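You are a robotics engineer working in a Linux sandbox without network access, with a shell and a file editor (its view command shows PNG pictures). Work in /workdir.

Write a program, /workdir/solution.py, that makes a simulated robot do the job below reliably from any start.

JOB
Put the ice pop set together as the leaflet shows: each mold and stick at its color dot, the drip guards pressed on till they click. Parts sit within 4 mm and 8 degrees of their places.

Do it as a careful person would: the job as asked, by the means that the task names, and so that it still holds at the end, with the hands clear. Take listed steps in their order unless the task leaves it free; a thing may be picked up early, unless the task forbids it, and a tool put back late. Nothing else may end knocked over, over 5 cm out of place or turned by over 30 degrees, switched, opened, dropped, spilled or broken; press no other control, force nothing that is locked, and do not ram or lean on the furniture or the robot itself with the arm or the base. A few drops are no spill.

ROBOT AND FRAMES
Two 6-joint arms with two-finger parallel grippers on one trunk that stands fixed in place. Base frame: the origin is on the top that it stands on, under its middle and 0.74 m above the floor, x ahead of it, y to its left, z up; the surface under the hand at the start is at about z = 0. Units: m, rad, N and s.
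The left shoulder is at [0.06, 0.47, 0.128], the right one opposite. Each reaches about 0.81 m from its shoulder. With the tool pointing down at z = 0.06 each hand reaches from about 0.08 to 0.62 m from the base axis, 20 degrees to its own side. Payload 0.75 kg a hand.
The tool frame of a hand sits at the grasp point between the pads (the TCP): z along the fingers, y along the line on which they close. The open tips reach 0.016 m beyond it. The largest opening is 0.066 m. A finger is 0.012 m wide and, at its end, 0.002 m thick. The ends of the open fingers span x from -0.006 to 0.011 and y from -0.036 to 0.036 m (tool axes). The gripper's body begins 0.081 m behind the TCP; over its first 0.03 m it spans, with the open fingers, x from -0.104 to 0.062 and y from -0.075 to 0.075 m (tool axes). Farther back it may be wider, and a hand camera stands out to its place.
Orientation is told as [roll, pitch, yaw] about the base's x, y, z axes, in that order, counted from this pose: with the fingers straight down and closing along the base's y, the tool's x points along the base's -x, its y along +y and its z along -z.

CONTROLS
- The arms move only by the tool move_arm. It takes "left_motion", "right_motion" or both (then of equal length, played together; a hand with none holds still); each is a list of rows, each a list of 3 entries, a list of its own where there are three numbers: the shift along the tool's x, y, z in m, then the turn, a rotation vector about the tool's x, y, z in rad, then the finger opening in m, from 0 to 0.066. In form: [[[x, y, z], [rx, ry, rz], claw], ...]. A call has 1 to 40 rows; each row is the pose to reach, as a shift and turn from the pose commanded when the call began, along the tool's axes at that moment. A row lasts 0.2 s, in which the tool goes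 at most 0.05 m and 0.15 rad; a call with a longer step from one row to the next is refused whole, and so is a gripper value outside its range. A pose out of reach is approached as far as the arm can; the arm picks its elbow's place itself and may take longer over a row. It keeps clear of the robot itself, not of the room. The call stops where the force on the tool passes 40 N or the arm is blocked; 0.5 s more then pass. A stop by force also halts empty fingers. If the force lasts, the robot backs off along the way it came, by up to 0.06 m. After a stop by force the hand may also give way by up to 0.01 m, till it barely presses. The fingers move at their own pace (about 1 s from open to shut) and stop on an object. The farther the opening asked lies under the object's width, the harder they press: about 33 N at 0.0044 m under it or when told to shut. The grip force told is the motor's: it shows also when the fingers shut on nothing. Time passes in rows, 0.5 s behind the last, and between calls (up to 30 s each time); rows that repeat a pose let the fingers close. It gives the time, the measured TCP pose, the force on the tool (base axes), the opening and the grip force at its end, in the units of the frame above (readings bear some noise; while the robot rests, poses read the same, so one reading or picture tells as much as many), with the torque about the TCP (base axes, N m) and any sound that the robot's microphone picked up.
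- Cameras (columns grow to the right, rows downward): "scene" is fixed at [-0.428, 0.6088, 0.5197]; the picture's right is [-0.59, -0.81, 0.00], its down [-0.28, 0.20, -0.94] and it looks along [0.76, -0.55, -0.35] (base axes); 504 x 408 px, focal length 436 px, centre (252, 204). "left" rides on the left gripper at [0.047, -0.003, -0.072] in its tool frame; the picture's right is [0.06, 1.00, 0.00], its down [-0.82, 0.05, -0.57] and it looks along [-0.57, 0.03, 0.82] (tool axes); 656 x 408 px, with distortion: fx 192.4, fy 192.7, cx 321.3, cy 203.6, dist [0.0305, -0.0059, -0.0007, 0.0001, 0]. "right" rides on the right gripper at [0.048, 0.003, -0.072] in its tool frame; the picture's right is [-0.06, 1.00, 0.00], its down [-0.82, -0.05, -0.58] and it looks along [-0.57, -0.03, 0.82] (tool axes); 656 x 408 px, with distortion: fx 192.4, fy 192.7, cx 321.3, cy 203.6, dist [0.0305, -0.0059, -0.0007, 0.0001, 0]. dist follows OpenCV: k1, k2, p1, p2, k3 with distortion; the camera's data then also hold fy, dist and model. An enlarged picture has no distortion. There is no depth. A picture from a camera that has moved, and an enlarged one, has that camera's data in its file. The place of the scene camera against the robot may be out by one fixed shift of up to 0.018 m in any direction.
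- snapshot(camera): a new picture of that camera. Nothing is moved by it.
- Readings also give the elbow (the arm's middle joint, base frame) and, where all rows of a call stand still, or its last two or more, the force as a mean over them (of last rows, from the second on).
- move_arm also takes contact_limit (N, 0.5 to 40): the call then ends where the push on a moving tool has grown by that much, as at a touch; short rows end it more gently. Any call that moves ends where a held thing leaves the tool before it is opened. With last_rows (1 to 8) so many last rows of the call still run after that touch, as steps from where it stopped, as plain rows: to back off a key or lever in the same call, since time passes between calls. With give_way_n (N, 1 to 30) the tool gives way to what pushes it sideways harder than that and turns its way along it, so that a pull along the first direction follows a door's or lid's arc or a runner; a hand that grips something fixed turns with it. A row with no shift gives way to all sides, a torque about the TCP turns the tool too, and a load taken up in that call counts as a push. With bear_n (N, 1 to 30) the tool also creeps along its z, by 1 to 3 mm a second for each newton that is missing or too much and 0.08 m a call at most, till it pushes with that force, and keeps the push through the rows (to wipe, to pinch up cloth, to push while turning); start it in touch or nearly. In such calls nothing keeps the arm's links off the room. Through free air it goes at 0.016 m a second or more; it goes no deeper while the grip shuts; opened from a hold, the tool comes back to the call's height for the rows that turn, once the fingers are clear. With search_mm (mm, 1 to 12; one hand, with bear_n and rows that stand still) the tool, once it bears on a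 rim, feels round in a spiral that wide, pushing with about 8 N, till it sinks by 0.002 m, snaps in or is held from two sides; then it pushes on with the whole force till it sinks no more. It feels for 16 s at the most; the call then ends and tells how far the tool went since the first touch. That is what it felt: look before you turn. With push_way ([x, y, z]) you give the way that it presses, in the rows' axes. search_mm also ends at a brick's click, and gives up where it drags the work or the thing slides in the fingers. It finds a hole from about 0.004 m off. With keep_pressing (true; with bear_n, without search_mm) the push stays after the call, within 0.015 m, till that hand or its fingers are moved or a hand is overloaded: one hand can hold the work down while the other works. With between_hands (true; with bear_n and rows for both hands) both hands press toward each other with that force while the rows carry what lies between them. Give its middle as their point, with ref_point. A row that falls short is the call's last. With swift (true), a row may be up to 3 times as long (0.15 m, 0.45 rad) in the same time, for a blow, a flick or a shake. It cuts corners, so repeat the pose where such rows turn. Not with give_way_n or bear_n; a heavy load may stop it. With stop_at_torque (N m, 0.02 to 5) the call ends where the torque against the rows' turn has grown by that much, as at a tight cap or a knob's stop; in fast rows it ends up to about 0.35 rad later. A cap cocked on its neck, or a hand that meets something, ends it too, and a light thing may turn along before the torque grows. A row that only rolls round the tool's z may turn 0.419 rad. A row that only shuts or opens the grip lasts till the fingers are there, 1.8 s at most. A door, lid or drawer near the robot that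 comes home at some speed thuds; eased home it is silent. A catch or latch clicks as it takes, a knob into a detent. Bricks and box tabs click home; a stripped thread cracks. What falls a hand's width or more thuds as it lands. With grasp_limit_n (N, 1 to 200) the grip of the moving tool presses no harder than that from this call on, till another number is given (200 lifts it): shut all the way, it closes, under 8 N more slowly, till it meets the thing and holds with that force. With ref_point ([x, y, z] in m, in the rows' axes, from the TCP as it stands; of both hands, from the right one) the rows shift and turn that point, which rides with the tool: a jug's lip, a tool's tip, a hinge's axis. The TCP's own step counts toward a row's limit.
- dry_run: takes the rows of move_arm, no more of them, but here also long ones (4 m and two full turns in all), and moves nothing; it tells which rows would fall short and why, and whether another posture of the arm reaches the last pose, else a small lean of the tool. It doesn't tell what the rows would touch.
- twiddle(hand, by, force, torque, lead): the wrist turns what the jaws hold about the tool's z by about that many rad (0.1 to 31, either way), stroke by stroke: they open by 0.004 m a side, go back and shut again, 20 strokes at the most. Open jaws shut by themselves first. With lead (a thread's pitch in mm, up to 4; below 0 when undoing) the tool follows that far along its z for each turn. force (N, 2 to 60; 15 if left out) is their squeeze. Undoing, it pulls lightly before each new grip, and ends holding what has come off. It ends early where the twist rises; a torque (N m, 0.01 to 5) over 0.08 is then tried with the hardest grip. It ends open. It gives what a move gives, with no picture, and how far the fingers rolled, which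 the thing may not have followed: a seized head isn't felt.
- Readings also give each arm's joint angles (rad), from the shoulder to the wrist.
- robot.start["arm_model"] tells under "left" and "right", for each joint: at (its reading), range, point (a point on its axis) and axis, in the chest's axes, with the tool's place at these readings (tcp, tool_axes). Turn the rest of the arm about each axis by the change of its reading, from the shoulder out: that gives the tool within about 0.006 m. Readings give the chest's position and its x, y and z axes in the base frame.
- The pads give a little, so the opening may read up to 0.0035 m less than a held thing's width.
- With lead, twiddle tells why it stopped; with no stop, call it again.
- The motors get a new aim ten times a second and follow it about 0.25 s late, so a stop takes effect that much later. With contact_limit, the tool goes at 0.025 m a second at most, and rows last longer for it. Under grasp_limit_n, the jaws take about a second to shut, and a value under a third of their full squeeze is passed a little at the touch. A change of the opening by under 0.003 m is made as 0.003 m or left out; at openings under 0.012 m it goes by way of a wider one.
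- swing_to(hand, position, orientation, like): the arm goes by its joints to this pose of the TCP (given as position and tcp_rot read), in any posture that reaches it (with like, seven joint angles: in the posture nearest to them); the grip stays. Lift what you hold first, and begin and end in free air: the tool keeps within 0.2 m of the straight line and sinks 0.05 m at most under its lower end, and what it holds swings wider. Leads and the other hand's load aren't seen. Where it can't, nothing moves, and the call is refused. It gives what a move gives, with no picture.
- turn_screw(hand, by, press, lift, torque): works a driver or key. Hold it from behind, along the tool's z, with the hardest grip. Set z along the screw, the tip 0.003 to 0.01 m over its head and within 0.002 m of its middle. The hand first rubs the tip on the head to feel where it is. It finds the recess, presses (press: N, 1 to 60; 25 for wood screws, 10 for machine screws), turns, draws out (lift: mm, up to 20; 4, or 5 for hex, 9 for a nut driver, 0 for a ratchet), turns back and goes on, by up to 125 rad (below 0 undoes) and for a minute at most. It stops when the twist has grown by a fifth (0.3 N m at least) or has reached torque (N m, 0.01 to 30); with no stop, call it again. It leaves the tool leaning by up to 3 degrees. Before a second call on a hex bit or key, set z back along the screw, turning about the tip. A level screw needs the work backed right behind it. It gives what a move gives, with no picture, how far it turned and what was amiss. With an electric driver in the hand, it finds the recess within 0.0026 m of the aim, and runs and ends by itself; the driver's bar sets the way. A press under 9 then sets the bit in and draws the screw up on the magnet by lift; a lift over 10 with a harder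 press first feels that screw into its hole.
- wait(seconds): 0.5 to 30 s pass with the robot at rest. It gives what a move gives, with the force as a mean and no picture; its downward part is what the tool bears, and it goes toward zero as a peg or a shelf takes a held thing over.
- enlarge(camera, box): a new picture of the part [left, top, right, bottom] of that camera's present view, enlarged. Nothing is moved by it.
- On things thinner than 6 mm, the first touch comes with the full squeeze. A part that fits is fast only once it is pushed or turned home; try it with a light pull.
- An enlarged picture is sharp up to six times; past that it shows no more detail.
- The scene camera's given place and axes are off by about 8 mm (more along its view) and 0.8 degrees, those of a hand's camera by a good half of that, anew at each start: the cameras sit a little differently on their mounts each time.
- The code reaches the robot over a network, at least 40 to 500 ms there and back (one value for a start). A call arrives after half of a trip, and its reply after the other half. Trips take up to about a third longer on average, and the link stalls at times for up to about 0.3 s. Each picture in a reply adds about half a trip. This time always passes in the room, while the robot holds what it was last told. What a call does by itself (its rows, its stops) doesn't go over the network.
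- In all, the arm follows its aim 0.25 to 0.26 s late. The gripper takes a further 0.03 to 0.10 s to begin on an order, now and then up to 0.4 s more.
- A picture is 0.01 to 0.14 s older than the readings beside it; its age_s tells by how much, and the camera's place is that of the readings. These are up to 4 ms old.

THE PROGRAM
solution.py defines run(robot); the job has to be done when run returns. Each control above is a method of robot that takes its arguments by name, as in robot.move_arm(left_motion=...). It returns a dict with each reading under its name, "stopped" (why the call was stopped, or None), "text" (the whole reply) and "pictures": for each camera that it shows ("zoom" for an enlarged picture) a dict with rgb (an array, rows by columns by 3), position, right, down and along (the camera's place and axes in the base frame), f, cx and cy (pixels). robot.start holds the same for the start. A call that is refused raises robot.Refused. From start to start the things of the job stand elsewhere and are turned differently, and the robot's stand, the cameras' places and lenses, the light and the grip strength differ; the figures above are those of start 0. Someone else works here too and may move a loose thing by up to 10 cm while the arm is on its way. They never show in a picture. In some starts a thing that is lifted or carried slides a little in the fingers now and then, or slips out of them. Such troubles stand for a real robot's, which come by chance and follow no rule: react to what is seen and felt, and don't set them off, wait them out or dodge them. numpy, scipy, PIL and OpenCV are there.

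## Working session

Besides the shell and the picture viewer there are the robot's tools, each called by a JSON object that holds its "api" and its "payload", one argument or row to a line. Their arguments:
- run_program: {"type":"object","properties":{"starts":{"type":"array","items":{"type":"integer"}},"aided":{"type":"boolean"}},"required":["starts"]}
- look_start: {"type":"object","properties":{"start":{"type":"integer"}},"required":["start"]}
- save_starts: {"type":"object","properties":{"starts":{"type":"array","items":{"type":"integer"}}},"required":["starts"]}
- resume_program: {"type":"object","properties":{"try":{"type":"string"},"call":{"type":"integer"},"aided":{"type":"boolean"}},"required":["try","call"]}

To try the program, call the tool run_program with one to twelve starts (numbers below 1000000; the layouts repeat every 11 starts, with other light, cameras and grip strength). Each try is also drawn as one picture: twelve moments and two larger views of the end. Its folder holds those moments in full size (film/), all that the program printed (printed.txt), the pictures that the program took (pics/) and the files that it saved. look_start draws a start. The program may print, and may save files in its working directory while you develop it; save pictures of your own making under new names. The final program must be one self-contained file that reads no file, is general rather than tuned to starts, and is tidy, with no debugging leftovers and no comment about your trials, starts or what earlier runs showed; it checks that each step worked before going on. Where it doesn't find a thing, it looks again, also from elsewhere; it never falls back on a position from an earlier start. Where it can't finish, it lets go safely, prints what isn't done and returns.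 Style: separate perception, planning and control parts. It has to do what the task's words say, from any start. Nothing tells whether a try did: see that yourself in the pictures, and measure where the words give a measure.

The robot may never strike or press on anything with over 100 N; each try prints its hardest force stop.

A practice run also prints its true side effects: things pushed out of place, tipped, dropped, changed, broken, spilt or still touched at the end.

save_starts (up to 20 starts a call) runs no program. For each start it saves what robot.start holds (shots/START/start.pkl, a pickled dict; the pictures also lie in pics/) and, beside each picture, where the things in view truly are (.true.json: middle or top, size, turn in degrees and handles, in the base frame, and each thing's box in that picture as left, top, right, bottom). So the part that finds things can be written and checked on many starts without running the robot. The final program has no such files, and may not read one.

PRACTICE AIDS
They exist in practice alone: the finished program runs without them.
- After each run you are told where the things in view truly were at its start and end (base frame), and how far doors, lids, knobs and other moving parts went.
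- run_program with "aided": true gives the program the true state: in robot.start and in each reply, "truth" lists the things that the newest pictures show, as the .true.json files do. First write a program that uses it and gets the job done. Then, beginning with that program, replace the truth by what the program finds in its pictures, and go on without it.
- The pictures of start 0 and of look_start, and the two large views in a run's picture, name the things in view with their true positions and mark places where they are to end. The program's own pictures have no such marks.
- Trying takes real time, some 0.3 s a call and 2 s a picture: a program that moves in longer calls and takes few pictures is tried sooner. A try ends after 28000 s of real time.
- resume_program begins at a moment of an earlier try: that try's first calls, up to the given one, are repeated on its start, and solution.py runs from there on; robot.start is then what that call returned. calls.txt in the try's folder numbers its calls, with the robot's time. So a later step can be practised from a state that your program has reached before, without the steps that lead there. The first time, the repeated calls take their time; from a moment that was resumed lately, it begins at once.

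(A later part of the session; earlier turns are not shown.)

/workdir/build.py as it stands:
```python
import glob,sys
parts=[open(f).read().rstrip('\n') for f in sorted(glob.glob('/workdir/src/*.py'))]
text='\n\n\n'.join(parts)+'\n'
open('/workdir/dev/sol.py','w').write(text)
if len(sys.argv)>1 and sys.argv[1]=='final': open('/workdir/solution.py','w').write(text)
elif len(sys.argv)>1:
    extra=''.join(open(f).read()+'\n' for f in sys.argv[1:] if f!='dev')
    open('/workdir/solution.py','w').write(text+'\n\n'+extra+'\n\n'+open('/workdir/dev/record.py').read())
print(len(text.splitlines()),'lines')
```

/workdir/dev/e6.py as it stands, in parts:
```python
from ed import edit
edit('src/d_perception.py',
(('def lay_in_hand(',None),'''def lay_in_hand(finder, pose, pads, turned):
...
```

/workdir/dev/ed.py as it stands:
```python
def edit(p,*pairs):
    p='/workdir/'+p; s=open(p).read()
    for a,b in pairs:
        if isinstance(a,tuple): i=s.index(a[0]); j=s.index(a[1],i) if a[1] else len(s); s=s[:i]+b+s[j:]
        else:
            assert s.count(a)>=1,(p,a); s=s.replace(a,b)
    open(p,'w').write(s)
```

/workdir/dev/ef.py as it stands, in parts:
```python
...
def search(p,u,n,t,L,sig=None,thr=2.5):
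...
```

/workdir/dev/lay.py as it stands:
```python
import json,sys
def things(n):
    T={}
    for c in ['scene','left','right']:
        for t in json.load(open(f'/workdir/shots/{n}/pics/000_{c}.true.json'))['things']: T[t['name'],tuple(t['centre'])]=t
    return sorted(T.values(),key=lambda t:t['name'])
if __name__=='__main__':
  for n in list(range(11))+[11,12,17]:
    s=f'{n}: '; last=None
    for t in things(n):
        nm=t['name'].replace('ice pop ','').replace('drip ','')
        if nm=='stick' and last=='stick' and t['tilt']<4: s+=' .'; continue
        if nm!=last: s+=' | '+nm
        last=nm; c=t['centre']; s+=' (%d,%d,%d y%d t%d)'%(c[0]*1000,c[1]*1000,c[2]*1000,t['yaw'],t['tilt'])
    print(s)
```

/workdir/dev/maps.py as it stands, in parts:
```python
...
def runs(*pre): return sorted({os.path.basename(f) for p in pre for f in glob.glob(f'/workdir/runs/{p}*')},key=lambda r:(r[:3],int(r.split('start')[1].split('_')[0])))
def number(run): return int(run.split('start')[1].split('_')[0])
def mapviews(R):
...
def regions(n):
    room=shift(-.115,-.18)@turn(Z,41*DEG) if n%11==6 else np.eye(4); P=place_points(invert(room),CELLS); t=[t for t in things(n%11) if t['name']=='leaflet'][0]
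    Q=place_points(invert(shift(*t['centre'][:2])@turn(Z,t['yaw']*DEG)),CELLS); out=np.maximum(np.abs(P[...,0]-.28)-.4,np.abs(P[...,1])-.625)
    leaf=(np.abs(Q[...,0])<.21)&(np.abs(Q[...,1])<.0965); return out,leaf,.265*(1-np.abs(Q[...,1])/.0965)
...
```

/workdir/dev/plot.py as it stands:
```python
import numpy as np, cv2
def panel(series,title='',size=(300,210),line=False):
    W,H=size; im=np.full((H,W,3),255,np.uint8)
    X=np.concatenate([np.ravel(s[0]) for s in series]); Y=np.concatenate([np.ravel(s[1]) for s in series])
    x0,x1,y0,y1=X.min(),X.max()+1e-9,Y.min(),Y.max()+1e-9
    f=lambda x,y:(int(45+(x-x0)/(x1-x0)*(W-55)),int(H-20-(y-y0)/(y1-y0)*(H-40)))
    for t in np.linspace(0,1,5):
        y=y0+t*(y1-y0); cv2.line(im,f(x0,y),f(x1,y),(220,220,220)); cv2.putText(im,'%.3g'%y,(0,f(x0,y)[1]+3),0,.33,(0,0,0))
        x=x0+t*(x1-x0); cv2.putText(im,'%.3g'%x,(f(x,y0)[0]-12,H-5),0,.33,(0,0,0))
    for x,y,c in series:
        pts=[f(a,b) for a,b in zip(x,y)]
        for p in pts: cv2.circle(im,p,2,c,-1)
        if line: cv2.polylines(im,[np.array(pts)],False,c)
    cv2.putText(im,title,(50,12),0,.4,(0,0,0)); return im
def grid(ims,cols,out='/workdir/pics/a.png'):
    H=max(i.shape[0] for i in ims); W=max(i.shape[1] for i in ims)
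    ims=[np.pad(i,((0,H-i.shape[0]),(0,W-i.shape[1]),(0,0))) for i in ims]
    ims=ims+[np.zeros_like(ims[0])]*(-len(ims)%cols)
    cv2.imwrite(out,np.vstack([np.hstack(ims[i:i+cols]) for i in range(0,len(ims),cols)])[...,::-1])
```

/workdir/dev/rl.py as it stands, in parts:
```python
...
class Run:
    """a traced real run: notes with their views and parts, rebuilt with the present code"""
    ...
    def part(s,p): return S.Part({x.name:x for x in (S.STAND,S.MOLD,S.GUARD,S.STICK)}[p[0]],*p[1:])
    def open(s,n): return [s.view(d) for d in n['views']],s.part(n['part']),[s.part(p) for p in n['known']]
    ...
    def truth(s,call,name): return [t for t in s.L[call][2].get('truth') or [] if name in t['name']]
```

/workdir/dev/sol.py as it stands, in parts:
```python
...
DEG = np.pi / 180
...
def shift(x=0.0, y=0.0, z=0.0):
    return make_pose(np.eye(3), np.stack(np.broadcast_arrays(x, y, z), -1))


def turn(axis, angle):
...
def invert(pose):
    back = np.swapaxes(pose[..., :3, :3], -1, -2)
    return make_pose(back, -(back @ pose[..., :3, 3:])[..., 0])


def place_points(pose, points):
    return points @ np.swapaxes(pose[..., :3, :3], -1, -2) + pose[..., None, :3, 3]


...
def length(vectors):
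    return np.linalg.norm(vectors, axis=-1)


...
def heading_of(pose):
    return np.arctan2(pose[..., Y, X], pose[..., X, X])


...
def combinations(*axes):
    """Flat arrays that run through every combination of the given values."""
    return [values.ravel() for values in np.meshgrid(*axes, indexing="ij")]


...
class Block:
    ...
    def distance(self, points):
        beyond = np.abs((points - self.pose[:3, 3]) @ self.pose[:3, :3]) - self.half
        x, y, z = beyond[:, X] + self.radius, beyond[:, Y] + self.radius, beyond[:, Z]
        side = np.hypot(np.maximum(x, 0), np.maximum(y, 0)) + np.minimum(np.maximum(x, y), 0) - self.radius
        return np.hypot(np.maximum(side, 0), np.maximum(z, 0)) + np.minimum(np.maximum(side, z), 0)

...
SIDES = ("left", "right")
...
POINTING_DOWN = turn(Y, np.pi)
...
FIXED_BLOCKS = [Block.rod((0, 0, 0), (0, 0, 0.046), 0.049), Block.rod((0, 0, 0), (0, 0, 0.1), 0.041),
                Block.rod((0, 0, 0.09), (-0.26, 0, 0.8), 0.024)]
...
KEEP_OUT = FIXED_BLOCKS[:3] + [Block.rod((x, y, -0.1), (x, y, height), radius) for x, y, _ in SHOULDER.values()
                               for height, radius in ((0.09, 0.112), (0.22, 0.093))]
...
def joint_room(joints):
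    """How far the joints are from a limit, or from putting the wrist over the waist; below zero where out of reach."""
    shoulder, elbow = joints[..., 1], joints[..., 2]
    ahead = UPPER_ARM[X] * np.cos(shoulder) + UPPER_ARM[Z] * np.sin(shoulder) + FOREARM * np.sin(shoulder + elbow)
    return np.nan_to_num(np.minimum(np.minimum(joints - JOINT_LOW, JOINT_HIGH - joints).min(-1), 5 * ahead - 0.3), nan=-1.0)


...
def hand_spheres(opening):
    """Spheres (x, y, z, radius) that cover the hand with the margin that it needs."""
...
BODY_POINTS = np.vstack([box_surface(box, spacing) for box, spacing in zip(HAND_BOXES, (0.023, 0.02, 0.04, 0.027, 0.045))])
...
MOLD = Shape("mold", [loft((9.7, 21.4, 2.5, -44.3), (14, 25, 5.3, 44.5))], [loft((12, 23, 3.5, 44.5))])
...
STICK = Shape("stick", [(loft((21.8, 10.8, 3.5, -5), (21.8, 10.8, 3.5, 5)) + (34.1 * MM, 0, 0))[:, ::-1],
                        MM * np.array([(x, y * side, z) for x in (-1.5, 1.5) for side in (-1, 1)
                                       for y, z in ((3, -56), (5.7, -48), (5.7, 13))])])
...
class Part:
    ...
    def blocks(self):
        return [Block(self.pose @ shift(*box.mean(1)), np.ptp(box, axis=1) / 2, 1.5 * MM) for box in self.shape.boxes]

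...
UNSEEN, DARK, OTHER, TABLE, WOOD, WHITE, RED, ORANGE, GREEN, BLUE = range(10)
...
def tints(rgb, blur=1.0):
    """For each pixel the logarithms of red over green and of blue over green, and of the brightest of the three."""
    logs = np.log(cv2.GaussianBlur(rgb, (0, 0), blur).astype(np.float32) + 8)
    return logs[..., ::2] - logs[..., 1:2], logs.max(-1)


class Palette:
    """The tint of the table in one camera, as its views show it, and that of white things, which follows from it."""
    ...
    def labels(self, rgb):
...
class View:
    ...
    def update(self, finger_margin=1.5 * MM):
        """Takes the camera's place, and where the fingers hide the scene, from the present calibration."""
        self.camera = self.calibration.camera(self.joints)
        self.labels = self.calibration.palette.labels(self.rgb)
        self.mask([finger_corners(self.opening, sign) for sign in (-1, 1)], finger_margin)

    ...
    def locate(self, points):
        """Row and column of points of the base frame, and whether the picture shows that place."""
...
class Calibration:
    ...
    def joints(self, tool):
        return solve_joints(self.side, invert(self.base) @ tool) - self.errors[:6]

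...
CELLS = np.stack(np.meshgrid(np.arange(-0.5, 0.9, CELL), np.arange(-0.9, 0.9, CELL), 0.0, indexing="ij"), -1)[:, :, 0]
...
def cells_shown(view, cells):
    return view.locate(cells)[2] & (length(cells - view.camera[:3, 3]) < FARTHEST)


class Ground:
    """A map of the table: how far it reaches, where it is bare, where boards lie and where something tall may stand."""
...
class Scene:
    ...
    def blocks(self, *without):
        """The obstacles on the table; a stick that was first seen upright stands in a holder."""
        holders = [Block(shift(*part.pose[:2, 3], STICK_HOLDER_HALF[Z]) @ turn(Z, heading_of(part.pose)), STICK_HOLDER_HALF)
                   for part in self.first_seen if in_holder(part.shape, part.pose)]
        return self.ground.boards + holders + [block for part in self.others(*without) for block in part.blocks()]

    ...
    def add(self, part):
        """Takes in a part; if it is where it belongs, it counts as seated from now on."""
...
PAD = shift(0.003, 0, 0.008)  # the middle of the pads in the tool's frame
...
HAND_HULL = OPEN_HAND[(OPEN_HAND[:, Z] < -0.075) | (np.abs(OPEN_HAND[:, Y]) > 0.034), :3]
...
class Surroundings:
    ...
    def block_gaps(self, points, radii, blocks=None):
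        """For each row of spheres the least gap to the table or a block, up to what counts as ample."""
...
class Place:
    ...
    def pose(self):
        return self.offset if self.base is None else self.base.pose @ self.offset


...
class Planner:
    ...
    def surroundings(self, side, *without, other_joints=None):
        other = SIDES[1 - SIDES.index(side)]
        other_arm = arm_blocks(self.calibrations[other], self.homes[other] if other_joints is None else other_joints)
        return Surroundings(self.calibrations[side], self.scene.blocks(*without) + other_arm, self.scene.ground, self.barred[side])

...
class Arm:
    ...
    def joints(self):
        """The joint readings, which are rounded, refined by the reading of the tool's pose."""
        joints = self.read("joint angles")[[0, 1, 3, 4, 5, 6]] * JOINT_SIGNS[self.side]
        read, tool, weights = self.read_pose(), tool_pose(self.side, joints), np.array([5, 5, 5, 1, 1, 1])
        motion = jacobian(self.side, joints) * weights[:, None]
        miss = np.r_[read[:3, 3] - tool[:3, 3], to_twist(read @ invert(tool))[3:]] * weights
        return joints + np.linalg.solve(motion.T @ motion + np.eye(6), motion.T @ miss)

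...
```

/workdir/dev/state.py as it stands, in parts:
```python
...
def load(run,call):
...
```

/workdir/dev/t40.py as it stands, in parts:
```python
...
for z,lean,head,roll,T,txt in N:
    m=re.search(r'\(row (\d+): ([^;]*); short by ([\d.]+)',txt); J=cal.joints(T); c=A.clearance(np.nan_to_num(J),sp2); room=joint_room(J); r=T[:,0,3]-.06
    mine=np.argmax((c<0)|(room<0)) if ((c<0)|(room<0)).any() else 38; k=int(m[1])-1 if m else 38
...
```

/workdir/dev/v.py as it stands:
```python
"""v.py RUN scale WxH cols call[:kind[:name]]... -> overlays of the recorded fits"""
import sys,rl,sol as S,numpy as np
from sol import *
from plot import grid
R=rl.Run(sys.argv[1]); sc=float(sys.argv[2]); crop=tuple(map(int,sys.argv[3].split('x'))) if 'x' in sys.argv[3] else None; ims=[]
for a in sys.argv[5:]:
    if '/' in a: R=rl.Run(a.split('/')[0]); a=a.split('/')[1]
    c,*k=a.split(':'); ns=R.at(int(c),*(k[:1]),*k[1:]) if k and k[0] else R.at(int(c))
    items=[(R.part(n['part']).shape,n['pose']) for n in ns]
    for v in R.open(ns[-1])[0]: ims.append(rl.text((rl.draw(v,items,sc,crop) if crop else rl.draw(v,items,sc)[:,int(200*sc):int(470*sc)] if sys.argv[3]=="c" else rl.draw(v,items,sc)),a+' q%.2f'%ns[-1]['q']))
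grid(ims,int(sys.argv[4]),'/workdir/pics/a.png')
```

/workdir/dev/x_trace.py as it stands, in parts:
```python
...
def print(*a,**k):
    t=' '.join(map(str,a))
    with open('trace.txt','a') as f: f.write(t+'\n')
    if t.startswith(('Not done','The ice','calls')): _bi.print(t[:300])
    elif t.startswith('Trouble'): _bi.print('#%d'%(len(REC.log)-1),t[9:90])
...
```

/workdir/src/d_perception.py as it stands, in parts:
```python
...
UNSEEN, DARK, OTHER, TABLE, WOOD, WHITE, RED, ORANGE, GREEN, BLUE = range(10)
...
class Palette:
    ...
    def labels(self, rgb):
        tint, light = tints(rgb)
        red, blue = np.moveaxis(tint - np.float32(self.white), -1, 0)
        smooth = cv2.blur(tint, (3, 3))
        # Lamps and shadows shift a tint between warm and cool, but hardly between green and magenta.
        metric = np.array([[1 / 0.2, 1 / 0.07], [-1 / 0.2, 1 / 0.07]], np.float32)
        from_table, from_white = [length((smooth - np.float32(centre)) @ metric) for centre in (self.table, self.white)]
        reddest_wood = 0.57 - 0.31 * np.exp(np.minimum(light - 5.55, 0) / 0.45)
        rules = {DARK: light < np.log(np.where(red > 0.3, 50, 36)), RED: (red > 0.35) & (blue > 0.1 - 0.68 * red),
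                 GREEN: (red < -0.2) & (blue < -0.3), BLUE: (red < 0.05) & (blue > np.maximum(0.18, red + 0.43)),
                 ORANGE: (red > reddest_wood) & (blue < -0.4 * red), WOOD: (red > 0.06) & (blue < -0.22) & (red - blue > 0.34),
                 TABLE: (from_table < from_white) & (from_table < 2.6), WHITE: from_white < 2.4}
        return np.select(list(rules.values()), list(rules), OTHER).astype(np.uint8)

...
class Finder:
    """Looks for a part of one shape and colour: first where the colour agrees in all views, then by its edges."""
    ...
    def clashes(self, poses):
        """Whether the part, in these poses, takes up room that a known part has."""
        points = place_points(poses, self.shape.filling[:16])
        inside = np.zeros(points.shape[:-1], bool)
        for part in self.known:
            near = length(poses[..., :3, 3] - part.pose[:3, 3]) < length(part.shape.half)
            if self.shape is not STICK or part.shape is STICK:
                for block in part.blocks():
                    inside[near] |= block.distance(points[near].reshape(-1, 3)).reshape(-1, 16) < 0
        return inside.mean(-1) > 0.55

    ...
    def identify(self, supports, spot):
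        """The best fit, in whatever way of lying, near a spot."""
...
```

View /workdir/pics/a.png

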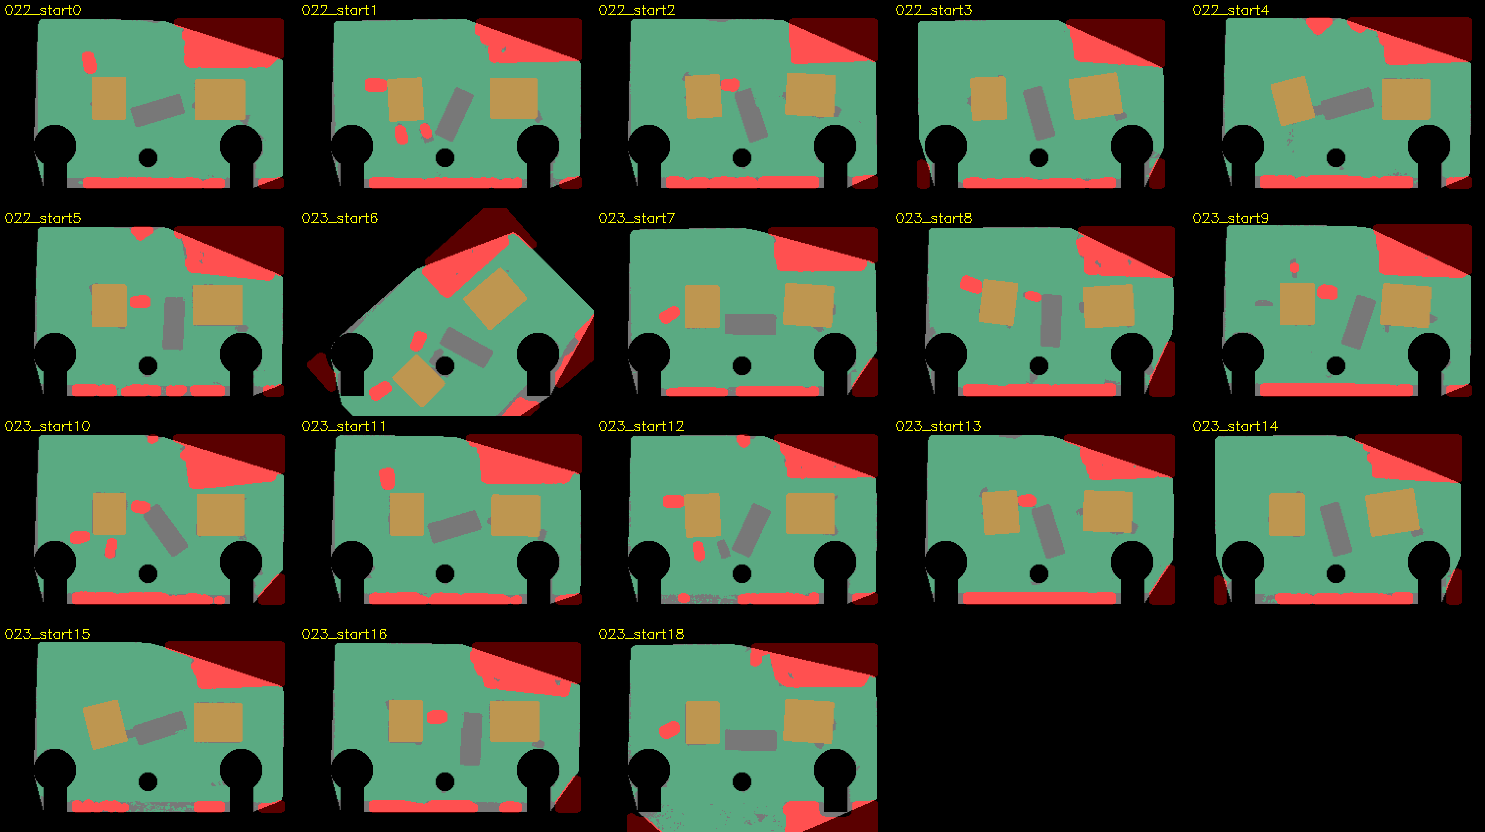

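```bash
cd /workdir/dev; export OMP_NUM_THREADS=1 OPENBLAS_NUM_THREADS=1; cat > t70.py <<'E'
from maps import *
for run in runs('022','023'):
    R=rl.Run(run); cal,V=mapviews(R); V=[v for v in V if v.wide][:20]; out,leaf,hgt=regions(number(run))
    for c in cal.values(): c.palette=Palette([v for v in V if v.calibration is c])
    for v in V: v.update()
    g=Ground(V,[]); T=[];F=[];Lf=[]
    for v in V:
        t=cv2.blur(tints(v.rgb)[0],(3,3))-v.calibration.palette.table; r,c,s=v.locate(CELLS); s=s&cells_shown(v,CELLS); lab=v.labels[r,c]; w=(t[...,0]-t[...,1])[r,c]
        T.append(w[s&(lab==TABLE)&(g.bare>.03)&(out<-.03)&~leaf]); F.append(w[s&(lab==TABLE)&(out>.07)]); Lf.append(w[s&(lab==TABLE)&leaf&(hgt>.05)])
    p=lambda a,q:' '.join('%5.2f'%x for x in np.percentile(np.concatenate(a+[[0]]),q))+' n%5d'%sum(map(len,a))
    print(run[9:].ljust(3),'table',p(T,[.5,50,95,99,99.8]),'| floor',p(F,[5,25,50]),'| leaflet',p(Lf,[5,25,50]))
E
python t70.py
```

```text
0   table -0.12 -0.01  0.03  0.06  0.10 n59210 | floor  0.07  0.22  0.24 n  103 | leaflet  0.08  0.12  0.13 n  233
1   table -0.09 -0.01  0.03  0.06  0.11 n55429 | floor  0.28  0.29  0.30 n 1697 | leaflet  0.06  0.11  0.13 n  236
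2   table -0.11 -0.01  0.03  0.05  0.12 n63468 | floor  0.21  0.23  0.29 n  282 | leaflet  0.08  0.13  0.16 n  186
3   table -0.10 -0.01  0.04  0.05  0.09 n65976 | floor  0.23  0.25  0.27 n  179 | leaflet  0.06  0.11  0.13 n  252
4   table -0.08 -0.01  0.03  0.04  0.11 n50290 | floor  0.07  0.10  0.16 n   40 | leaflet  0.09  0.12  0.15 n  332
5   table -0.09 -0.01  0.04  0.05  0.08 n55095 | floor  0.22  0.24  0.25 n   73 | leaflet  0.05  0.12  0.16 n  247
6   table -0.10 -0.01  0.02  0.04  0.09 n56452 | floor  0.22  0.26  0.30 n  270 | leaflet  0.07  0.17  0.21 n  379
7   table -0.09 -0.01  0.03  0.05  0.11 n48643 | floor  0.03  0.07  0.09 n   55 | leaflet  0.09  0.12  0.14 n  248
8   table -0.09  0.00  0.04  0.06  0.11 n52080 | floor  0.30  0.31  0.32 n   80 | leaflet  0.06  0.11  0.14 n  307
9   table -0.09 -0.01  0.02  0.03  0.11 n49536 | floor  0.05  0.07  0.08 n   22 | leaflet  0.08  0.12  0.14 n  284
10  table -0.07 -0.01  0.03  0.05  0.10 n47639 | floor  0.30  0.32  0.33 n   19 | leaflet  0.11  0.14  0.18 n  379
11  table -0.09 -0.01  0.02  0.05  0.11 n52355 | floor  0.06  0.26  0.27 n    5 | leaflet  0.08  0.13  0.16 n  247
12  table -0.07 -0.01  0.02  0.04  0.12 n55642 | floor  0.21  0.24  0.27 n  790 | leaflet  0.06  0.10  0.14 n  317
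13  table -0.10 -0.01  0.03  0.05  0.12 n56875 | floor  0.06  0.20  0.23 n   50 | leaflet  0.07  0.11  0.14 n  168
14  table -0.12 -0.01  0.03  0.05  0.11 n60916 | floor  0.23  0.24  0.26 n  224 | leaflet  0.08  0.12  0.14 n  288
15  table -0.10 -0.01  0.02  0.05  0.11 n73390 | floor  0.28  0.31  0.32 n17773 | leaflet  0.04  0.12  0.14 n  608
16  table -0.10 -0.01  0.04  0.05  0.10 n56150 | floor  0.13  0.21  0.22 n   42 | leaflet  0.09  0.12  0.15 n  194
18  table -0.07 -0.00  0.03  0.08  0.17 n56337 | floor  0.23  0.28  0.29 n19401 | leaflet  0.06  0.12  0.15 n  322
```

```bash
cd /workdir/dev; export OMP_NUM_THREADS=1 OPENBLAS_NUM_THREADS=1; python - <<'E'
from ed import edit
edit('src/d_perception.py',
("""        reddest_wood =""","""        greenish = (from_table < from_white) & (from_table < 2.6)
        beige = (smooth - np.float32(self.table)) @ np.float32([1, -1]) > 0.18
        reddest_wood ="""),
("TABLE: (from_table < from_white) & (from_table < 2.6), WHITE: from_white < 2.4}","TABLE: greenish & ~beige, WHITE: ~greenish & (from_white < 2.4)}"),
("            if self.shape is not STICK or part.shape is STICK:","            if self.shape is not STICK or part.shape is STICK or not part.fixed:"))
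E
cd ..; python build.py; cd dev; cat > t71.py <<'E'
"""identify with the present code on recorded calls, labelled by truth"""
from maps import *
import time
rows=[]
for run in runs('022','023')[int(sys.argv[1])::2]:
    R=rl.Run(run); seen=set()
    for n in R.notes:
        if n['kind']!='identify' or n['part'][0]=='stand' or n['q']<.56: continue
        key=(n['part'][:2],tuple(v['call'] for v in n['views']),tuple((n['pose'][:2,3]*50).round()))
        if key in seen: continue
        seen.add(key); V,p,k=R.open(n); F=Finder(p.shape,p.colour,V,k); t0=time.time(); f=F.identify(n['sup'],p.pose[:3,3])
        T=[t for v in V for t in R.truth(v.call,p.shape.name.split()[-1]) if 'board' not in t['name']]; tilt=np.degrees(np.arccos(f.pose[2,2]))
        t=min(T,key=lambda t:length(f.pose[:3,3]-t['centre']),default=None)
        rows.append(dict(run=run,call=n['call'],name=p.shape.name,colour=p.colour,nv=len(V),q=f.quality,a=f.agreement,c=f.covered,f=f.filled,n=f.support,oq=n['q'],pose=f.pose,clash=bool(F.clashes(f.pose[None])[0]),dt=time.time()-t0,
            d=None if t is None else f.pose[:3,3]-t['centre'],dtilt=None if t is None else tilt-t['tilt'],dyaw=None if t is None else (np.degrees(heading_of(f.pose))-t['yaw']+90)%180-90))
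    pickle.dump(rows,open('out/t71_%s.pkl'%sys.argv[1],'wb'))
E
nohup python t71.py 0 > out/t71_0.txt 2>&1 &
nohup python t71.py 1 > out/t71_1.txt 2>&1 &
sed -n '/#313/,$p' ../runs/023_start14/trace.txt | grep -E "plan|Trouble|identify" | awk '{ if ($3=="identify") {k=$4" "$5; if (k==last) {c++; next} ; if (c) print "   (+" c " more)"; c=0; last=k} else {if (c) print "   (+" c " more)"; c=0; last=""}; print }' | cut -c1-125 | head -50
```

```text
2202 lines
```

```bash
cd /workdir/dev; grep -E "plan|Trouble|identify" ../runs/023_start14/trace.txt | tail -n +60 | awk '{ if ($3=="identify") {k=$4" "$5; if (k==last) {c++; next} ; if (c) print "   (+" c " more)"; c=0; last=k} else {if (c) print "   (+" c " more)"; c=0; last=""}; print }' | cut -c1-115 | head -48; grep "identify drip" ../runs/023_start14/trace.txt | awk '{printf "%d,%d ", int($7/40+100.5)*40-4000, int($8/40+100.5)*40-4000; print ""}' | sort | uniq -c | sort -rn | head -14 | tr '\n' ';'
```

```text
 780 #283 identify drip guard at 516 -216 17: 497 -220 25 tilt 103 q0.39 f0.99 a0.64 c0.45 n202 views 4 (5.7s)
   (+59 more)
1588 #524 plan drip guard slot 0 right w36 grasp-tilt 0 cost 0.7  (5.3s)
1682 #570 identify drip guard at 80 80 20: 82 79 21 tilt 158 q0.03 f0.67 a0.51 c0.96 n2 views 2 (1.8s)
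   (+19 more)
1943 #656 plan drip guard slot 1 right w36 grasp-tilt 0 cost 0.6  (3.4s)
2013 #688 plan drip guard slot 2 right w36 grasp-tilt 0 cost 0.7  (1.7s)
Trouble: the drip guard is not where it was.
2030 #695 identify drip guard at 311 -354 24: 312 -356 17 tilt 2 q0.75 f0.94 a0.77 c0.98 n231 views 2 (2.3s)
   (+83 more)
3054 #979 plan drip guard slot 3 right w58 grasp-tilt 30 cost 3.3  (2.1s)
Trouble: the stand is not where it was.
3155 #1020 identify stand at 296 -70 9: 296 -68 8 tilt 4 q0.35 f0.88 a0.66 c0.56 n163 views 1 
   (+27 more)
Trouble: the stand is nowhere to be seen.
3275 #1071 identify stand at -102 -531 9: -113 -544 13 tilt 0 q0.44 f0.76 a0.34 c0.67 n253 views 1 
   (+4 more)
3343 #1107 identify drip guard at 515 608 29: 546 629 26 tilt 52 q0.28 f0.90 a0.60 c0.45 n110 views 2 (1.8s)
   (+10 more)
3481 #1152 plan drip guard slot 2 right w36 grasp-tilt 0 cost 0.6  
Trouble: the green mold is not where it was.
3547 #1182 identify green mold at 189 -15 44: 198 -19 48 tilt 4 q0.77 f0.98 a0.71 c0.98 n179 views 2 (3.3s)
   (+2 more)
3563 #1186 plan drip guard slot 2 right w36 grasp-tilt 0 cost 1.3  
3631 #1216 plan red stick slot 0 right w10 grasp-tilt 20 cost 1.3  
3675 #1238 plan blue stick slot 3 right w10 grasp-tilt 30 cost 1.4  
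3717 #1260 plan green stick slot 2 right w10 grasp-tilt 20 cost 0.9  
3761 #1284 plan orange stick slot 1 right w10 grasp-tilt 12 cost 0.7  
Trouble: the orange stick is not where it was.
3781 #1294 identify orange stick at 375 -370 64: 377 -368 65 tilt 3 q0.81 f0.90 a0.75 c0.98 n80 views 2 (1.5s)
3781 #1294 plan orange stick slot 1 right w10 grasp-tilt 20 cost 0.8  
Trouble: the orange stick does not sit right.
Trouble: the orange stick is not in line.
     32 480,-400 ;     18 520,-240 ;     14 680,560 ;     14 320,-360 ;     12 520,-200 ;     12 480,-240 ;     10 200,-400 ;      8 680,360 ;      8 -120,120 ;      7 680,480 ;      7 680,400 ;      4 480,-440 ;      4 120,200 ;      4 120,0 ;
```

```bash
cd /workdir/dev; export OMP_NUM_THREADS=1 OPENBLAS_NUM_THREADS=1; cat x_dry.py | cut -c1-200; ls ../runs | grep -v "^02[23]" | tr '\n' ' '; python lay.py 2>/dev/null | grep -A14 -E "^(layout )?6\b" | head -20 | cut -c1-220; python v.py 023_start6 1 full 2 $(grep "identify orange mold" ../runs/023_start6/trace.txt | tail -1 | sed -E 's/.*#([0-9]+).*/\1/'):identify:mold; grep "identify orange mold" ../runs/023_start6/trace.txt
```

```text
def run(robot):
    link=Link(robot); arms={h:Arm(link,h) for h in SIDES}
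    for a in arms.values(): a.anchor()
    def probe(h,key,T,opening):
        q=solve_joints(h,T[0]); q0=arms[h].joints(); lead=tool_pose(h,np.linspace(q0,solve_joints(h,shift(z=max(0,.25-T[0,2,3]))@T[0]),7)[1:])
        if not np.isfinite(lead).all() or not np.isfinite(q).all(): return
        tw=to_twist(invert(arms[h].aim)@np.concatenate([lead,T]))
        try: txt=robot.dry_run(**{h+'_motion':[[t[:3].tolist(),t[3:].tolist(),opening] for t in tw]})['text']
        except robot.Refused as e: txt='REFUSED '+str(e)
        REC.notes.append((h,key,T,opening,txt))
    for d in (0,22,45,68,90,120):
        for z,roll,op in ((.02,0,.048),(.02,90,.048),(.06,0,.048),(.1,0,.048),(.1,90,.048),(.16,90,.048),(.02,90,.01)):
            r=np.linspace(0.24,0.075,34)
            probe('right',('base',d,z,roll,op),shift(.06,-.47,z)@turn(Z,d*DEG)@shift(r)@turn(Z,roll*DEG)@POINTING_DOWN,op)
    for d in (0,45,90,135,160):
        for z,roll in ((.02,0),(.02,90),(.02,-90),(.1,0),(.1,90),(.2,0)):
            r=np.linspace(0.2,0.002,34)
            probe('left',('pole',d,z,roll),shift(r*np.cos(d*DEG),r*np.sin(d*DEG),z)@turn(Z,(roll-90)*DEG)@POINTING_DOWN,.048)
002_start1 003_start0 004_start0 005_start0 006_start0 006_start3 007_start0 008_start0 009_start0 010_start0 011_start0 012_start0 013_start0 014_start0 015_start22 015_start23 015_start28 016_start0 017_start0 018_start0 019_start0 020_start0 021_start4 6:  | guard (206,-225,17 y-169 t0) (279,-259,17 y-49 t0) (319,-306,17 y-49 t0) (360,-353,17 y-49 t0) | mold (-118,321,12 y-56 t88) (50,48,23 y46 t88) (126,137,12 y-24 t88) (-137,127,53 y-44 t0) | stand (98,-107,9 y-119 t
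7:  | guard (261,-240,17 y-94 t0) (223,-310,17 y-89 t0) (194,-377,14 y-35 t19) (283,-448,17 y-86 t0) | mold (268,360,12 y-58 t88) (246,204,53 y65 t0) (356,124,53 y99 t0) (207,270,53 y-45 t0) | stand (214,-45,9 y88 t0) | 
8:  | guard (288,-217,12 y95 t27) (244,-322,17 y-86 t0) (248,-383,17 y-86 t0) (222,-450,17 y74 t0) | mold (401,336,12 y71 t88) (204,142,53 y62 t0) (346,37,23 y-14 t88) (268,290,53 y-97 t0) | stand (225,-63,9 y-2 t0) | st
9:  | guard (194,-250,14 y91 t16) (250,-314,17 y-93 t0) (223,-380,17 y-86 t0) (240,-463,17 y-11 t0) | mold (477,217,23 y-84 t88) (250,117,53 y-89 t0) (358,46,12 y86 t88) (301,362,23 y-3 t88) | stand (216,-113,9 y162 t0) 
10:  | guard (206,-253,17 y-90 t0) (244,-329,17 y-90 t0) (244,-391,17 y-90 t0) (200,-463,17 y109 t0) | mold (314,271,53 y-85 t0) (127,190,12 y-10 t88) (325,43,23 y-138 t78) (183,345,12 y101 t88) | stand (215,-88,9 y-143 
11:  | guard (262,-239,17 y-179 t0) (245,-319,17 y-90 t0) (285,-392,17 y-124 t0) (201,-481,13 y-109 t35) | mold (472,300,12 y-170 t88) (216,189,53 y94 t0) (352,158,53 y-90 t0) (275,279,53 y-139 t0) | stand (239,-45,9 y10
12:  | guard (252,-253,17 y-91 t0) (251,-315,17 y-91 t0) (250,-377,17 y-91 t0) (215,-460,17 y-64 t0) | mold (367,343,12 y-92 t88) (128,93,12 y-162 t88) (304,122,53 y87 t0) (123,218,12 y12 t88) | stand (220,-49,9 y155 t0)
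17:  | guard (206,-225,17 y-169 t0) (279,-259,17 y-49 t0) (319,-306,17 y-49 t0) (360,-353,17 y-49 t0) | mold (-118,321,12 y-56 t88) (50,48,23 y46 t88) (126,137,12 y-24 t88) (-137,127,53 y-44 t0) | stand (98,-107,9 y-119 
 193 #75 identify orange mold at 51 40 44: 47 47 24 tilt 89 q0.82 f0.67 a0.55 c0.90 n211 views 2 (2.3s)
```

View /workdir/pics/a.png

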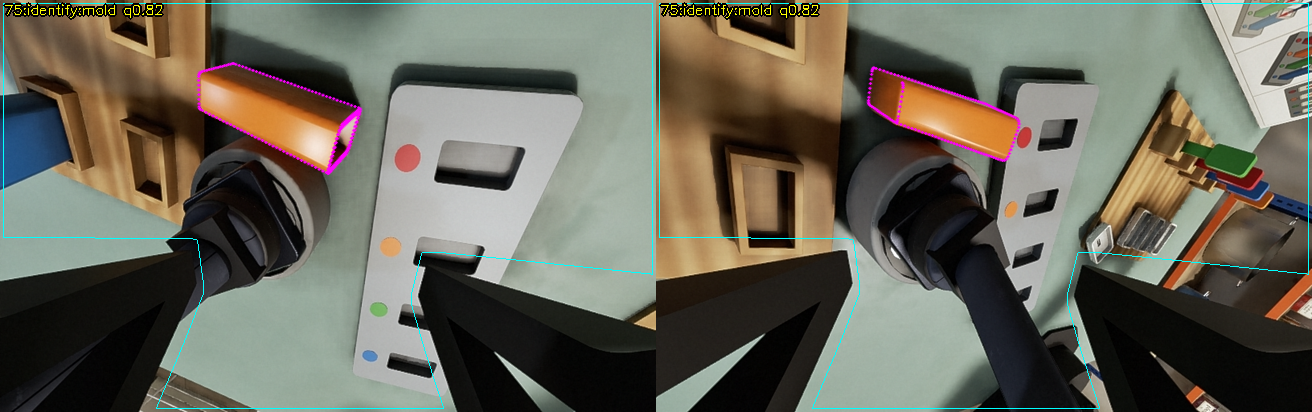

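```bash
cd /workdir/dev; export OMP_NUM_THREADS=1 OPENBLAS_NUM_THREADS=1; for r in 017 018 019 020; do grep -l "def probe" ../runs/${r}_start0/solution.py; done; cat > t72.py <<'E'
import pickle,re,glob,numpy as np
from sol import *
for f in glob.glob('/workdir/runs/0[12]?_start0/notes.pkl'):
    N=pickle.load(open(f,'rb'))
    if not N or not isinstance(N[0],tuple) or len(N[0])!=5: continue
    print(f); print(N[-1][4][:500])
    for h,key,T,op,txt in N:
        if key[0]!='pole': continue
        m=re.search(r'row (\d+)',txt); i=int(m[1])-7 if m else -1
        if 0<=i<len(T): print(key[1:],'r %.0f'%(1000*length(T[i,:2,3])),'gaps open %s  48: %.0f'%(' '.join('%.0f'%(1000*b.distance(place_points(T[i],HAND_HULL)).min()) for b in FIXED_BLOCKS[:3]),1000*min(b.distance(place_points(T[i],hand_spheres(.048)[:,:3])).min() for b in FIXED_BLOCKS[:3])),re.sub(r'\s+',' ',txt[m.start():m.start()+70]))
        else: print(key[1:],i,txt[:80])
E
python t72.py
```

```text
../runs/020_start0/solution.py
/workdir/runs/020_start0/notes.pkl
left hand would fall short: row 5, 6, 7, 8, 9, 10, 11, 12, 13, 14, 15, 16, 17, 18, 19, 20, 21, 22, 23, 24, 25, 26, 27, 28, 29, 30, 31, 32, 33, 34, 35, 36, 37, 38, 39, 40 (row 5: the arm would meet the robot's body; short by 0.039 m and 0.07 rad; no clear posture reaches the last pose from here)
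(0, 0.02, 0) r 98 gaps open -3 -5 2  48: -4 row 24, 25, 26, 27, 28, 29, 30, 31, 32, 33, 34, 35, 36, 37, 38, 39, 40
(0, 0.02, 90) r 80 gaps open 19 2 -3  48: -10 row 27, 28, 29, 30, 31, 32, 33, 34, 35, 36, 37, 38, 39, 40 (row 27: th
(0, 0.02, -90) r 116 gaps open 52 15 -17  48: -17 row 21, 22, 23, 24, 25, 26, 27, 28, 29, 30, 31, 32, 33, 34, 35, 36, 37
(0, 0.1, 0) r 68 gaps open 38 -10 -3  48: -3 row 29, 30, 31, 32, 33, 34, 35, 36, 37, 38, 39, 40 (row 29: the arm wo
(0, 0.1, 90) r 50 gaps open 38 8 -3  48: -8 row 32, 33, 34, 35, 36, 37, 38, 39, 40 (row 32: the arm would meet the
(0, 0.2, 0) r 26 gaps open 138 84 -8  48: -8 row 36, 37, 38, 39, 40 (row 36: the arm would meet the robot's body; s
(45, 0.02, 0) r 92 gaps open 1 -2 19  48: -0 row 25, 26, 27, 28, 29, 30, 31, 32, 33, 34, 35, 36, 37, 38, 39, 40 (ro
(45, 0.02, 90) r 92 gaps open -2 -3 22  48: -2 row 25, 26, 27, 28, 29, 30, 31, 32, 33, 34, 35, 36, 37, 38, 39, 40 (ro
(45, 0.02, -90) r 92 gaps open 1 -2 15  48: -0 row 25, 26, 27, 28, 29, 30, 31, 32, 33, 34, 35, 36, 37, 38, 39, 40 (ro
(45, 0.1, 0) r 62 gaps open 38 -3 -6  48: -3 row 30, 31, 32, 33, 34, 35, 36, 37, 38, 39, 40 (row 30: the arm would 
(45, 0.1, 90) r 56 gaps open 38 -12 2  48: -10 row 31, 32, 33, 34, 35, 36, 37, 38, 39, 40 (row 31: the arm would meet
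(45, 0.2, 0) r 38 gaps open 138 84 -6  48: -6 row 34, 35, 36, 37, 38, 39, 40 (row 34: the arm would meet the robot's
(90, 0.02, 0) r 128 gaps open 63 15 -14  48: -14 row 19, 20, 21, 22, 23, 24, 25, 26, 27, 28, 29, 30, 31, 32, 33, 34, 35
(90, 0.02, 90) r 98 gaps open -3 -5 -3  48: -4 row 24, 25, 26, 27, 28, 29, 30, 31, 32, 33, 34, 35, 36, 37, 38, 39, 40
(90, 0.02, -90) r 98 gaps open -3 -5 -3  48: -4 row 24, 25, 26, 27, 28, 29, 30, 31, 32, 33, 34, 35, 36, 37, 38, 39, 40
(90, 0.1, 0) r 110 gaps open 74 62 -10  48: -10 row 22, 23, 24, 25, 26, 27, 28, 29, 30, 31, 32, 33, 34, 35, 36, 37, 38
(90, 0.1, 90) r 86 gaps open 38 2 -11  48: -11 row 26, 27, 28, 29, 30, 31, 32, 33, 34, 35, 36, 37, 38, 39, 40 (row 26
(90, 0.2, 0) r 38 gaps open 138 84 -11  48: -11 row 34, 35, 36, 37, 38, 39, 40 (row 34: the arm would meet the robot's
(135, 0.02, 0) -1 left hand would fall short: row 6, 7, 8, 9, 10, 11, 12, 13, 14, 15, 16, 17, 18, 
(135, 0.02, 90) r 92 gaps open 1 -2 4  48: -0 row 25, 26, 27, 28, 29, 30, 31, 32, 33, 34, 35, 36, 37, 38, 39, 40 (ro
(135, 0.02, -90) r 92 gaps open -2 -3 4  48: -2 row 25, 26, 27, 28, 29, 30, 31, 32, 33, 34, 35, 36, 37, 38, 39, 40 (ro
(135, 0.1, 0) -1 left hand would fall short: row 6, 7, 8, 9, 10, 11, 12, 13, 14, 15, 16, 17, 18, 
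(135, 0.1, 90) r 104 gaps open 49 27 -13  48: -13 row 23, 24, 25, 26, 27, 28, 29, 30, 31, 32, 33, 34, 35, 36, 37, 38, 39
(135, 0.2, 0) -1 left hand would fall short: row 6, 7, 8, 9, 10, 11, 12, 13, 14, 15, 16, 17, 18, 
(160, 0.02, 0) -2 left hand would fall short: row 5, 6, 7, 8, 9, 10, 11, 12, 13, 14, 15, 16, 17, 1
(160, 0.02, 90) -2 left hand would fall short: row 5, 6, 7, 8, 9, 10, 11, 12, 13, 14, 15, 16, 17, 1
(160, 0.02, -90) -2 left hand would fall short: row 5, 6, 7, 8, 9, 10, 11, 12, 13, 14, 15, 16, 17, 1
(160, 0.1, 0) -2 left hand would fall short: row 5, 6, 7, 8, 9, 10, 11, 12, 13, 14, 15, 16, 17, 1
(160, 0.1, 90) -2 left hand would fall short: row 5, 6, 7, 8, 9, 10, 11, 12, 13, 14, 15, 16, 17, 1
(160, 0.2, 0) -2 left hand would fall short: row 5, 6, 7, 8, 9, 10, 11, 12, 13, 14, 15, 16, 17, 1
```

```bash
cd /workdir/dev; export OMP_NUM_THREADS=1 OPENBLAS_NUM_THREADS=1; cat > t73.py <<'E'
import state,rl,numpy as np,sys,time,sol as S
from sol import *
j=state.load('023_start6',247); j.arms.carried=None
p=[p for p in j.scene.parts if p.shape is MOLD and p.colour==ORANGE][0]; print(p.pose[:3,3],p.pose[:3,:3].round(2))
height,aside,lean,flip=combinations(np.array([-.035,-.028,-.015,0,.01,.028,.036]),np.array([-.012,0,.012]),np.arange(-180,180,10)*DEG,(0,np.pi))
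G=turn(Z,np.pi/2+flip)@shift(aside,0,height)@turn(Y,-lean)@POINTING_DOWN@invert(PAD); T=p.pose@G
body=place_points(G,BODY_POINTS).reshape(-1,3); ok=Part(MOLD,0,np.eye(4)).blocks()[0].distance(body).reshape(len(G),-1).min(1)>.012
tilt=np.degrees(np.arccos(-T[:,2,2])); ok&=tilt<70
for side in SIDES:
    ar=j.planner.surroundings(side,p); q=ar.calibration.joints(T); k=np.flatnonzero(ok&(joint_room(q)>.05)); out=[]
    for op in (.04,.034):
        sp=hand_spheres(op); H=place_points(T[k],sp[:,:3]); out+=[ar.block_gaps(H,sp[:,3],FIXED_BLOCKS[:3]),ar.block_gaps(H,sp[:,3],ar.blocks[3:])]
    out.append(ar.block_gaps(place_points(T[k],HAND_HULL),0.,KEEP_OUT)); out=np.array(out).T*1000
    for i in np.argsort(-np.minimum(out[:,:2].min(1),out[:,4]+3))[:12]: print(side,'h %.0f as %.0f lean %.0f flip %.0f tilt %.0f'%(1000*height[k[i]],1000*aside[k[i]],lean[k[i]]/DEG,flip[k[i]],tilt[k[i]]),'tcp',(T[k[i],:3,3]*1000).round(),'pole/rest 40, 34, keepout',out[i].round(1))
E
python t73.py
```

```text
[0.047 0.047 0.024] [[ 0.7  -0.04  0.72]
 [ 0.72 -0.01 -0.7 ]
 [ 0.04  1.    0.02]]
left h 36 as -12 lean 60 flip 3 tilt 29 tcp [77. 17. 42.] pole/rest 40, 34, keepout [-2.8 -5.9 -1.5 -5.9 -9. ]
left h -35 as 12 lean 140 flip 3 tilt 51 tcp [19. 75. 18.] pole/rest 40, 34, keepout [-2.5 -4.6 -0.6 -4.6 -9.4]
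left h -35 as -12 lean 150 flip 3 tilt 61 tcp [17. 75. 41.] pole/rest 40, 34, keepout [-0.7  0.4  1.7  0.4 -9.5]
left h -35 as -12 lean 140 flip 3 tilt 51 tcp [18. 74. 42.] pole/rest 40, 34, keepout [-1.6  9.3  0.9  9.3 -9.5]
left h -35 as 0 lean 140 flip 3 tilt 51 tcp [19. 74. 30.] pole/rest 40, 34, keepout [-2.7  1.4 -0.7  1.4 -9.5]
left h -35 as 0 lean 150 flip 3 tilt 61 tcp [18. 75. 29.] pole/rest 40, 34, keepout [-0.5 -6.6  1.8 -6.6 -9.2]
left h -35 as -12 lean 130 flip 3 tilt 41 tcp [19. 73. 43.] pole/rest 40, 34, keepout [ -2.3  22.4   0.   22.8 -10. ]
left h -35 as 12 lean -130 flip 0 tilt 41 tcp [16. 76. 39.] pole/rest 40, 34, keepout [ -2.5   2.    0.    2.  -10. ]
left h -35 as -12 lean 120 flip 3 tilt 31 tcp [20. 72. 43.] pole/rest 40, 34, keepout [ -5.8  25.6  -4.4  25.6 -10.1]
left h -35 as 12 lean -120 flip 0 tilt 31 tcp [16. 76. 40.] pole/rest 40, 34, keepout [ -3.1  26.   -1.8  26.1 -10.5]
left h -35 as 0 lean 130 flip 3 tilt 41 tcp [20. 73. 31.] pole/rest 40, 34, keepout [ -4.5  12.9  -3.4  12.9 -10.8]
left h -35 as 12 lean 130 flip 3 tilt 41 tcp [20. 74. 19.] pole/rest 40, 34, keepout [ -6.7   1.5  -4.9   1.7 -11.1]
right h 36 as -12 lean 60 flip 3 tilt 29 tcp [77. 17. 42.] pole/rest 40, 34, keepout [-2.8 -5.9 -1.5 -5.9 -9. ]
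right h 36 as 0 lean 60 flip 3 tilt 29 tcp [77. 17. 30.] pole/rest 40, 34, keepout [ -4.2  -9.1  -4.1  -9.1 -10.5]
right h 28 as -12 lean 50 flip 3 tilt 39 tcp [72. 22. 41.] pole/rest 40, 34, keepout [ -5.5  -9.5  -3.   -9.5 -12.9]
right h 28 as -12 lean 60 flip 3 tilt 29 tcp [71. 23. 42.] pole/rest 40, 34, keepout [-10.   -6.   -8.4  -6.  -12.6]
right h 36 as 0 lean 70 flip 3 tilt 19 tcp [77. 18. 31.] pole/rest 40, 34, keepout [-10.4  -0.2  -8.8  -0.2 -11.9]
right h 36 as 12 lean 60 flip 3 tilt 29 tcp [78. 18. 18.] pole/rest 40, 34, keepout [ -7.6 -10.5  -6.3 -10.5 -11.6]
right h 36 as -12 lean 70 flip 3 tilt 19 tcp [76. 18. 43.] pole/rest 40, 34, keepout [-10.8   6.9  -9.2   6.9 -11.7]
right h 36 as 12 lean 70 flip 3 tilt 19 tcp [77. 18. 19.] pole/rest 40, 34, keepout [-10.  -11.6  -8.4 -11.6 -14.6]
right h 28 as 0 lean 60 flip 3 tilt 29 tcp [72. 23. 30.] pole/rest 40, 34, keepout [ -9.5 -12.3  -8.  -12.3 -15. ]
right h 28 as 12 lean 60 flip 3 tilt 29 tcp [72. 23. 18.] pole/rest 40, 34, keepout [-11.1 -11.9  -8.7 -11.9 -16.4]
right h 28 as 0 lean 50 flip 3 tilt 39 tcp [72. 22. 29.] pole/rest 40, 34, keepout [ -7.2 -13.6  -4.7 -13.6 -14.4]
right h 36 as -12 lean 50 flip 3 tilt 39 tcp [77. 17. 41.] pole/rest 40, 34, keepout [ -1.3 -13.6   1.1 -13.6  -8.8]
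```

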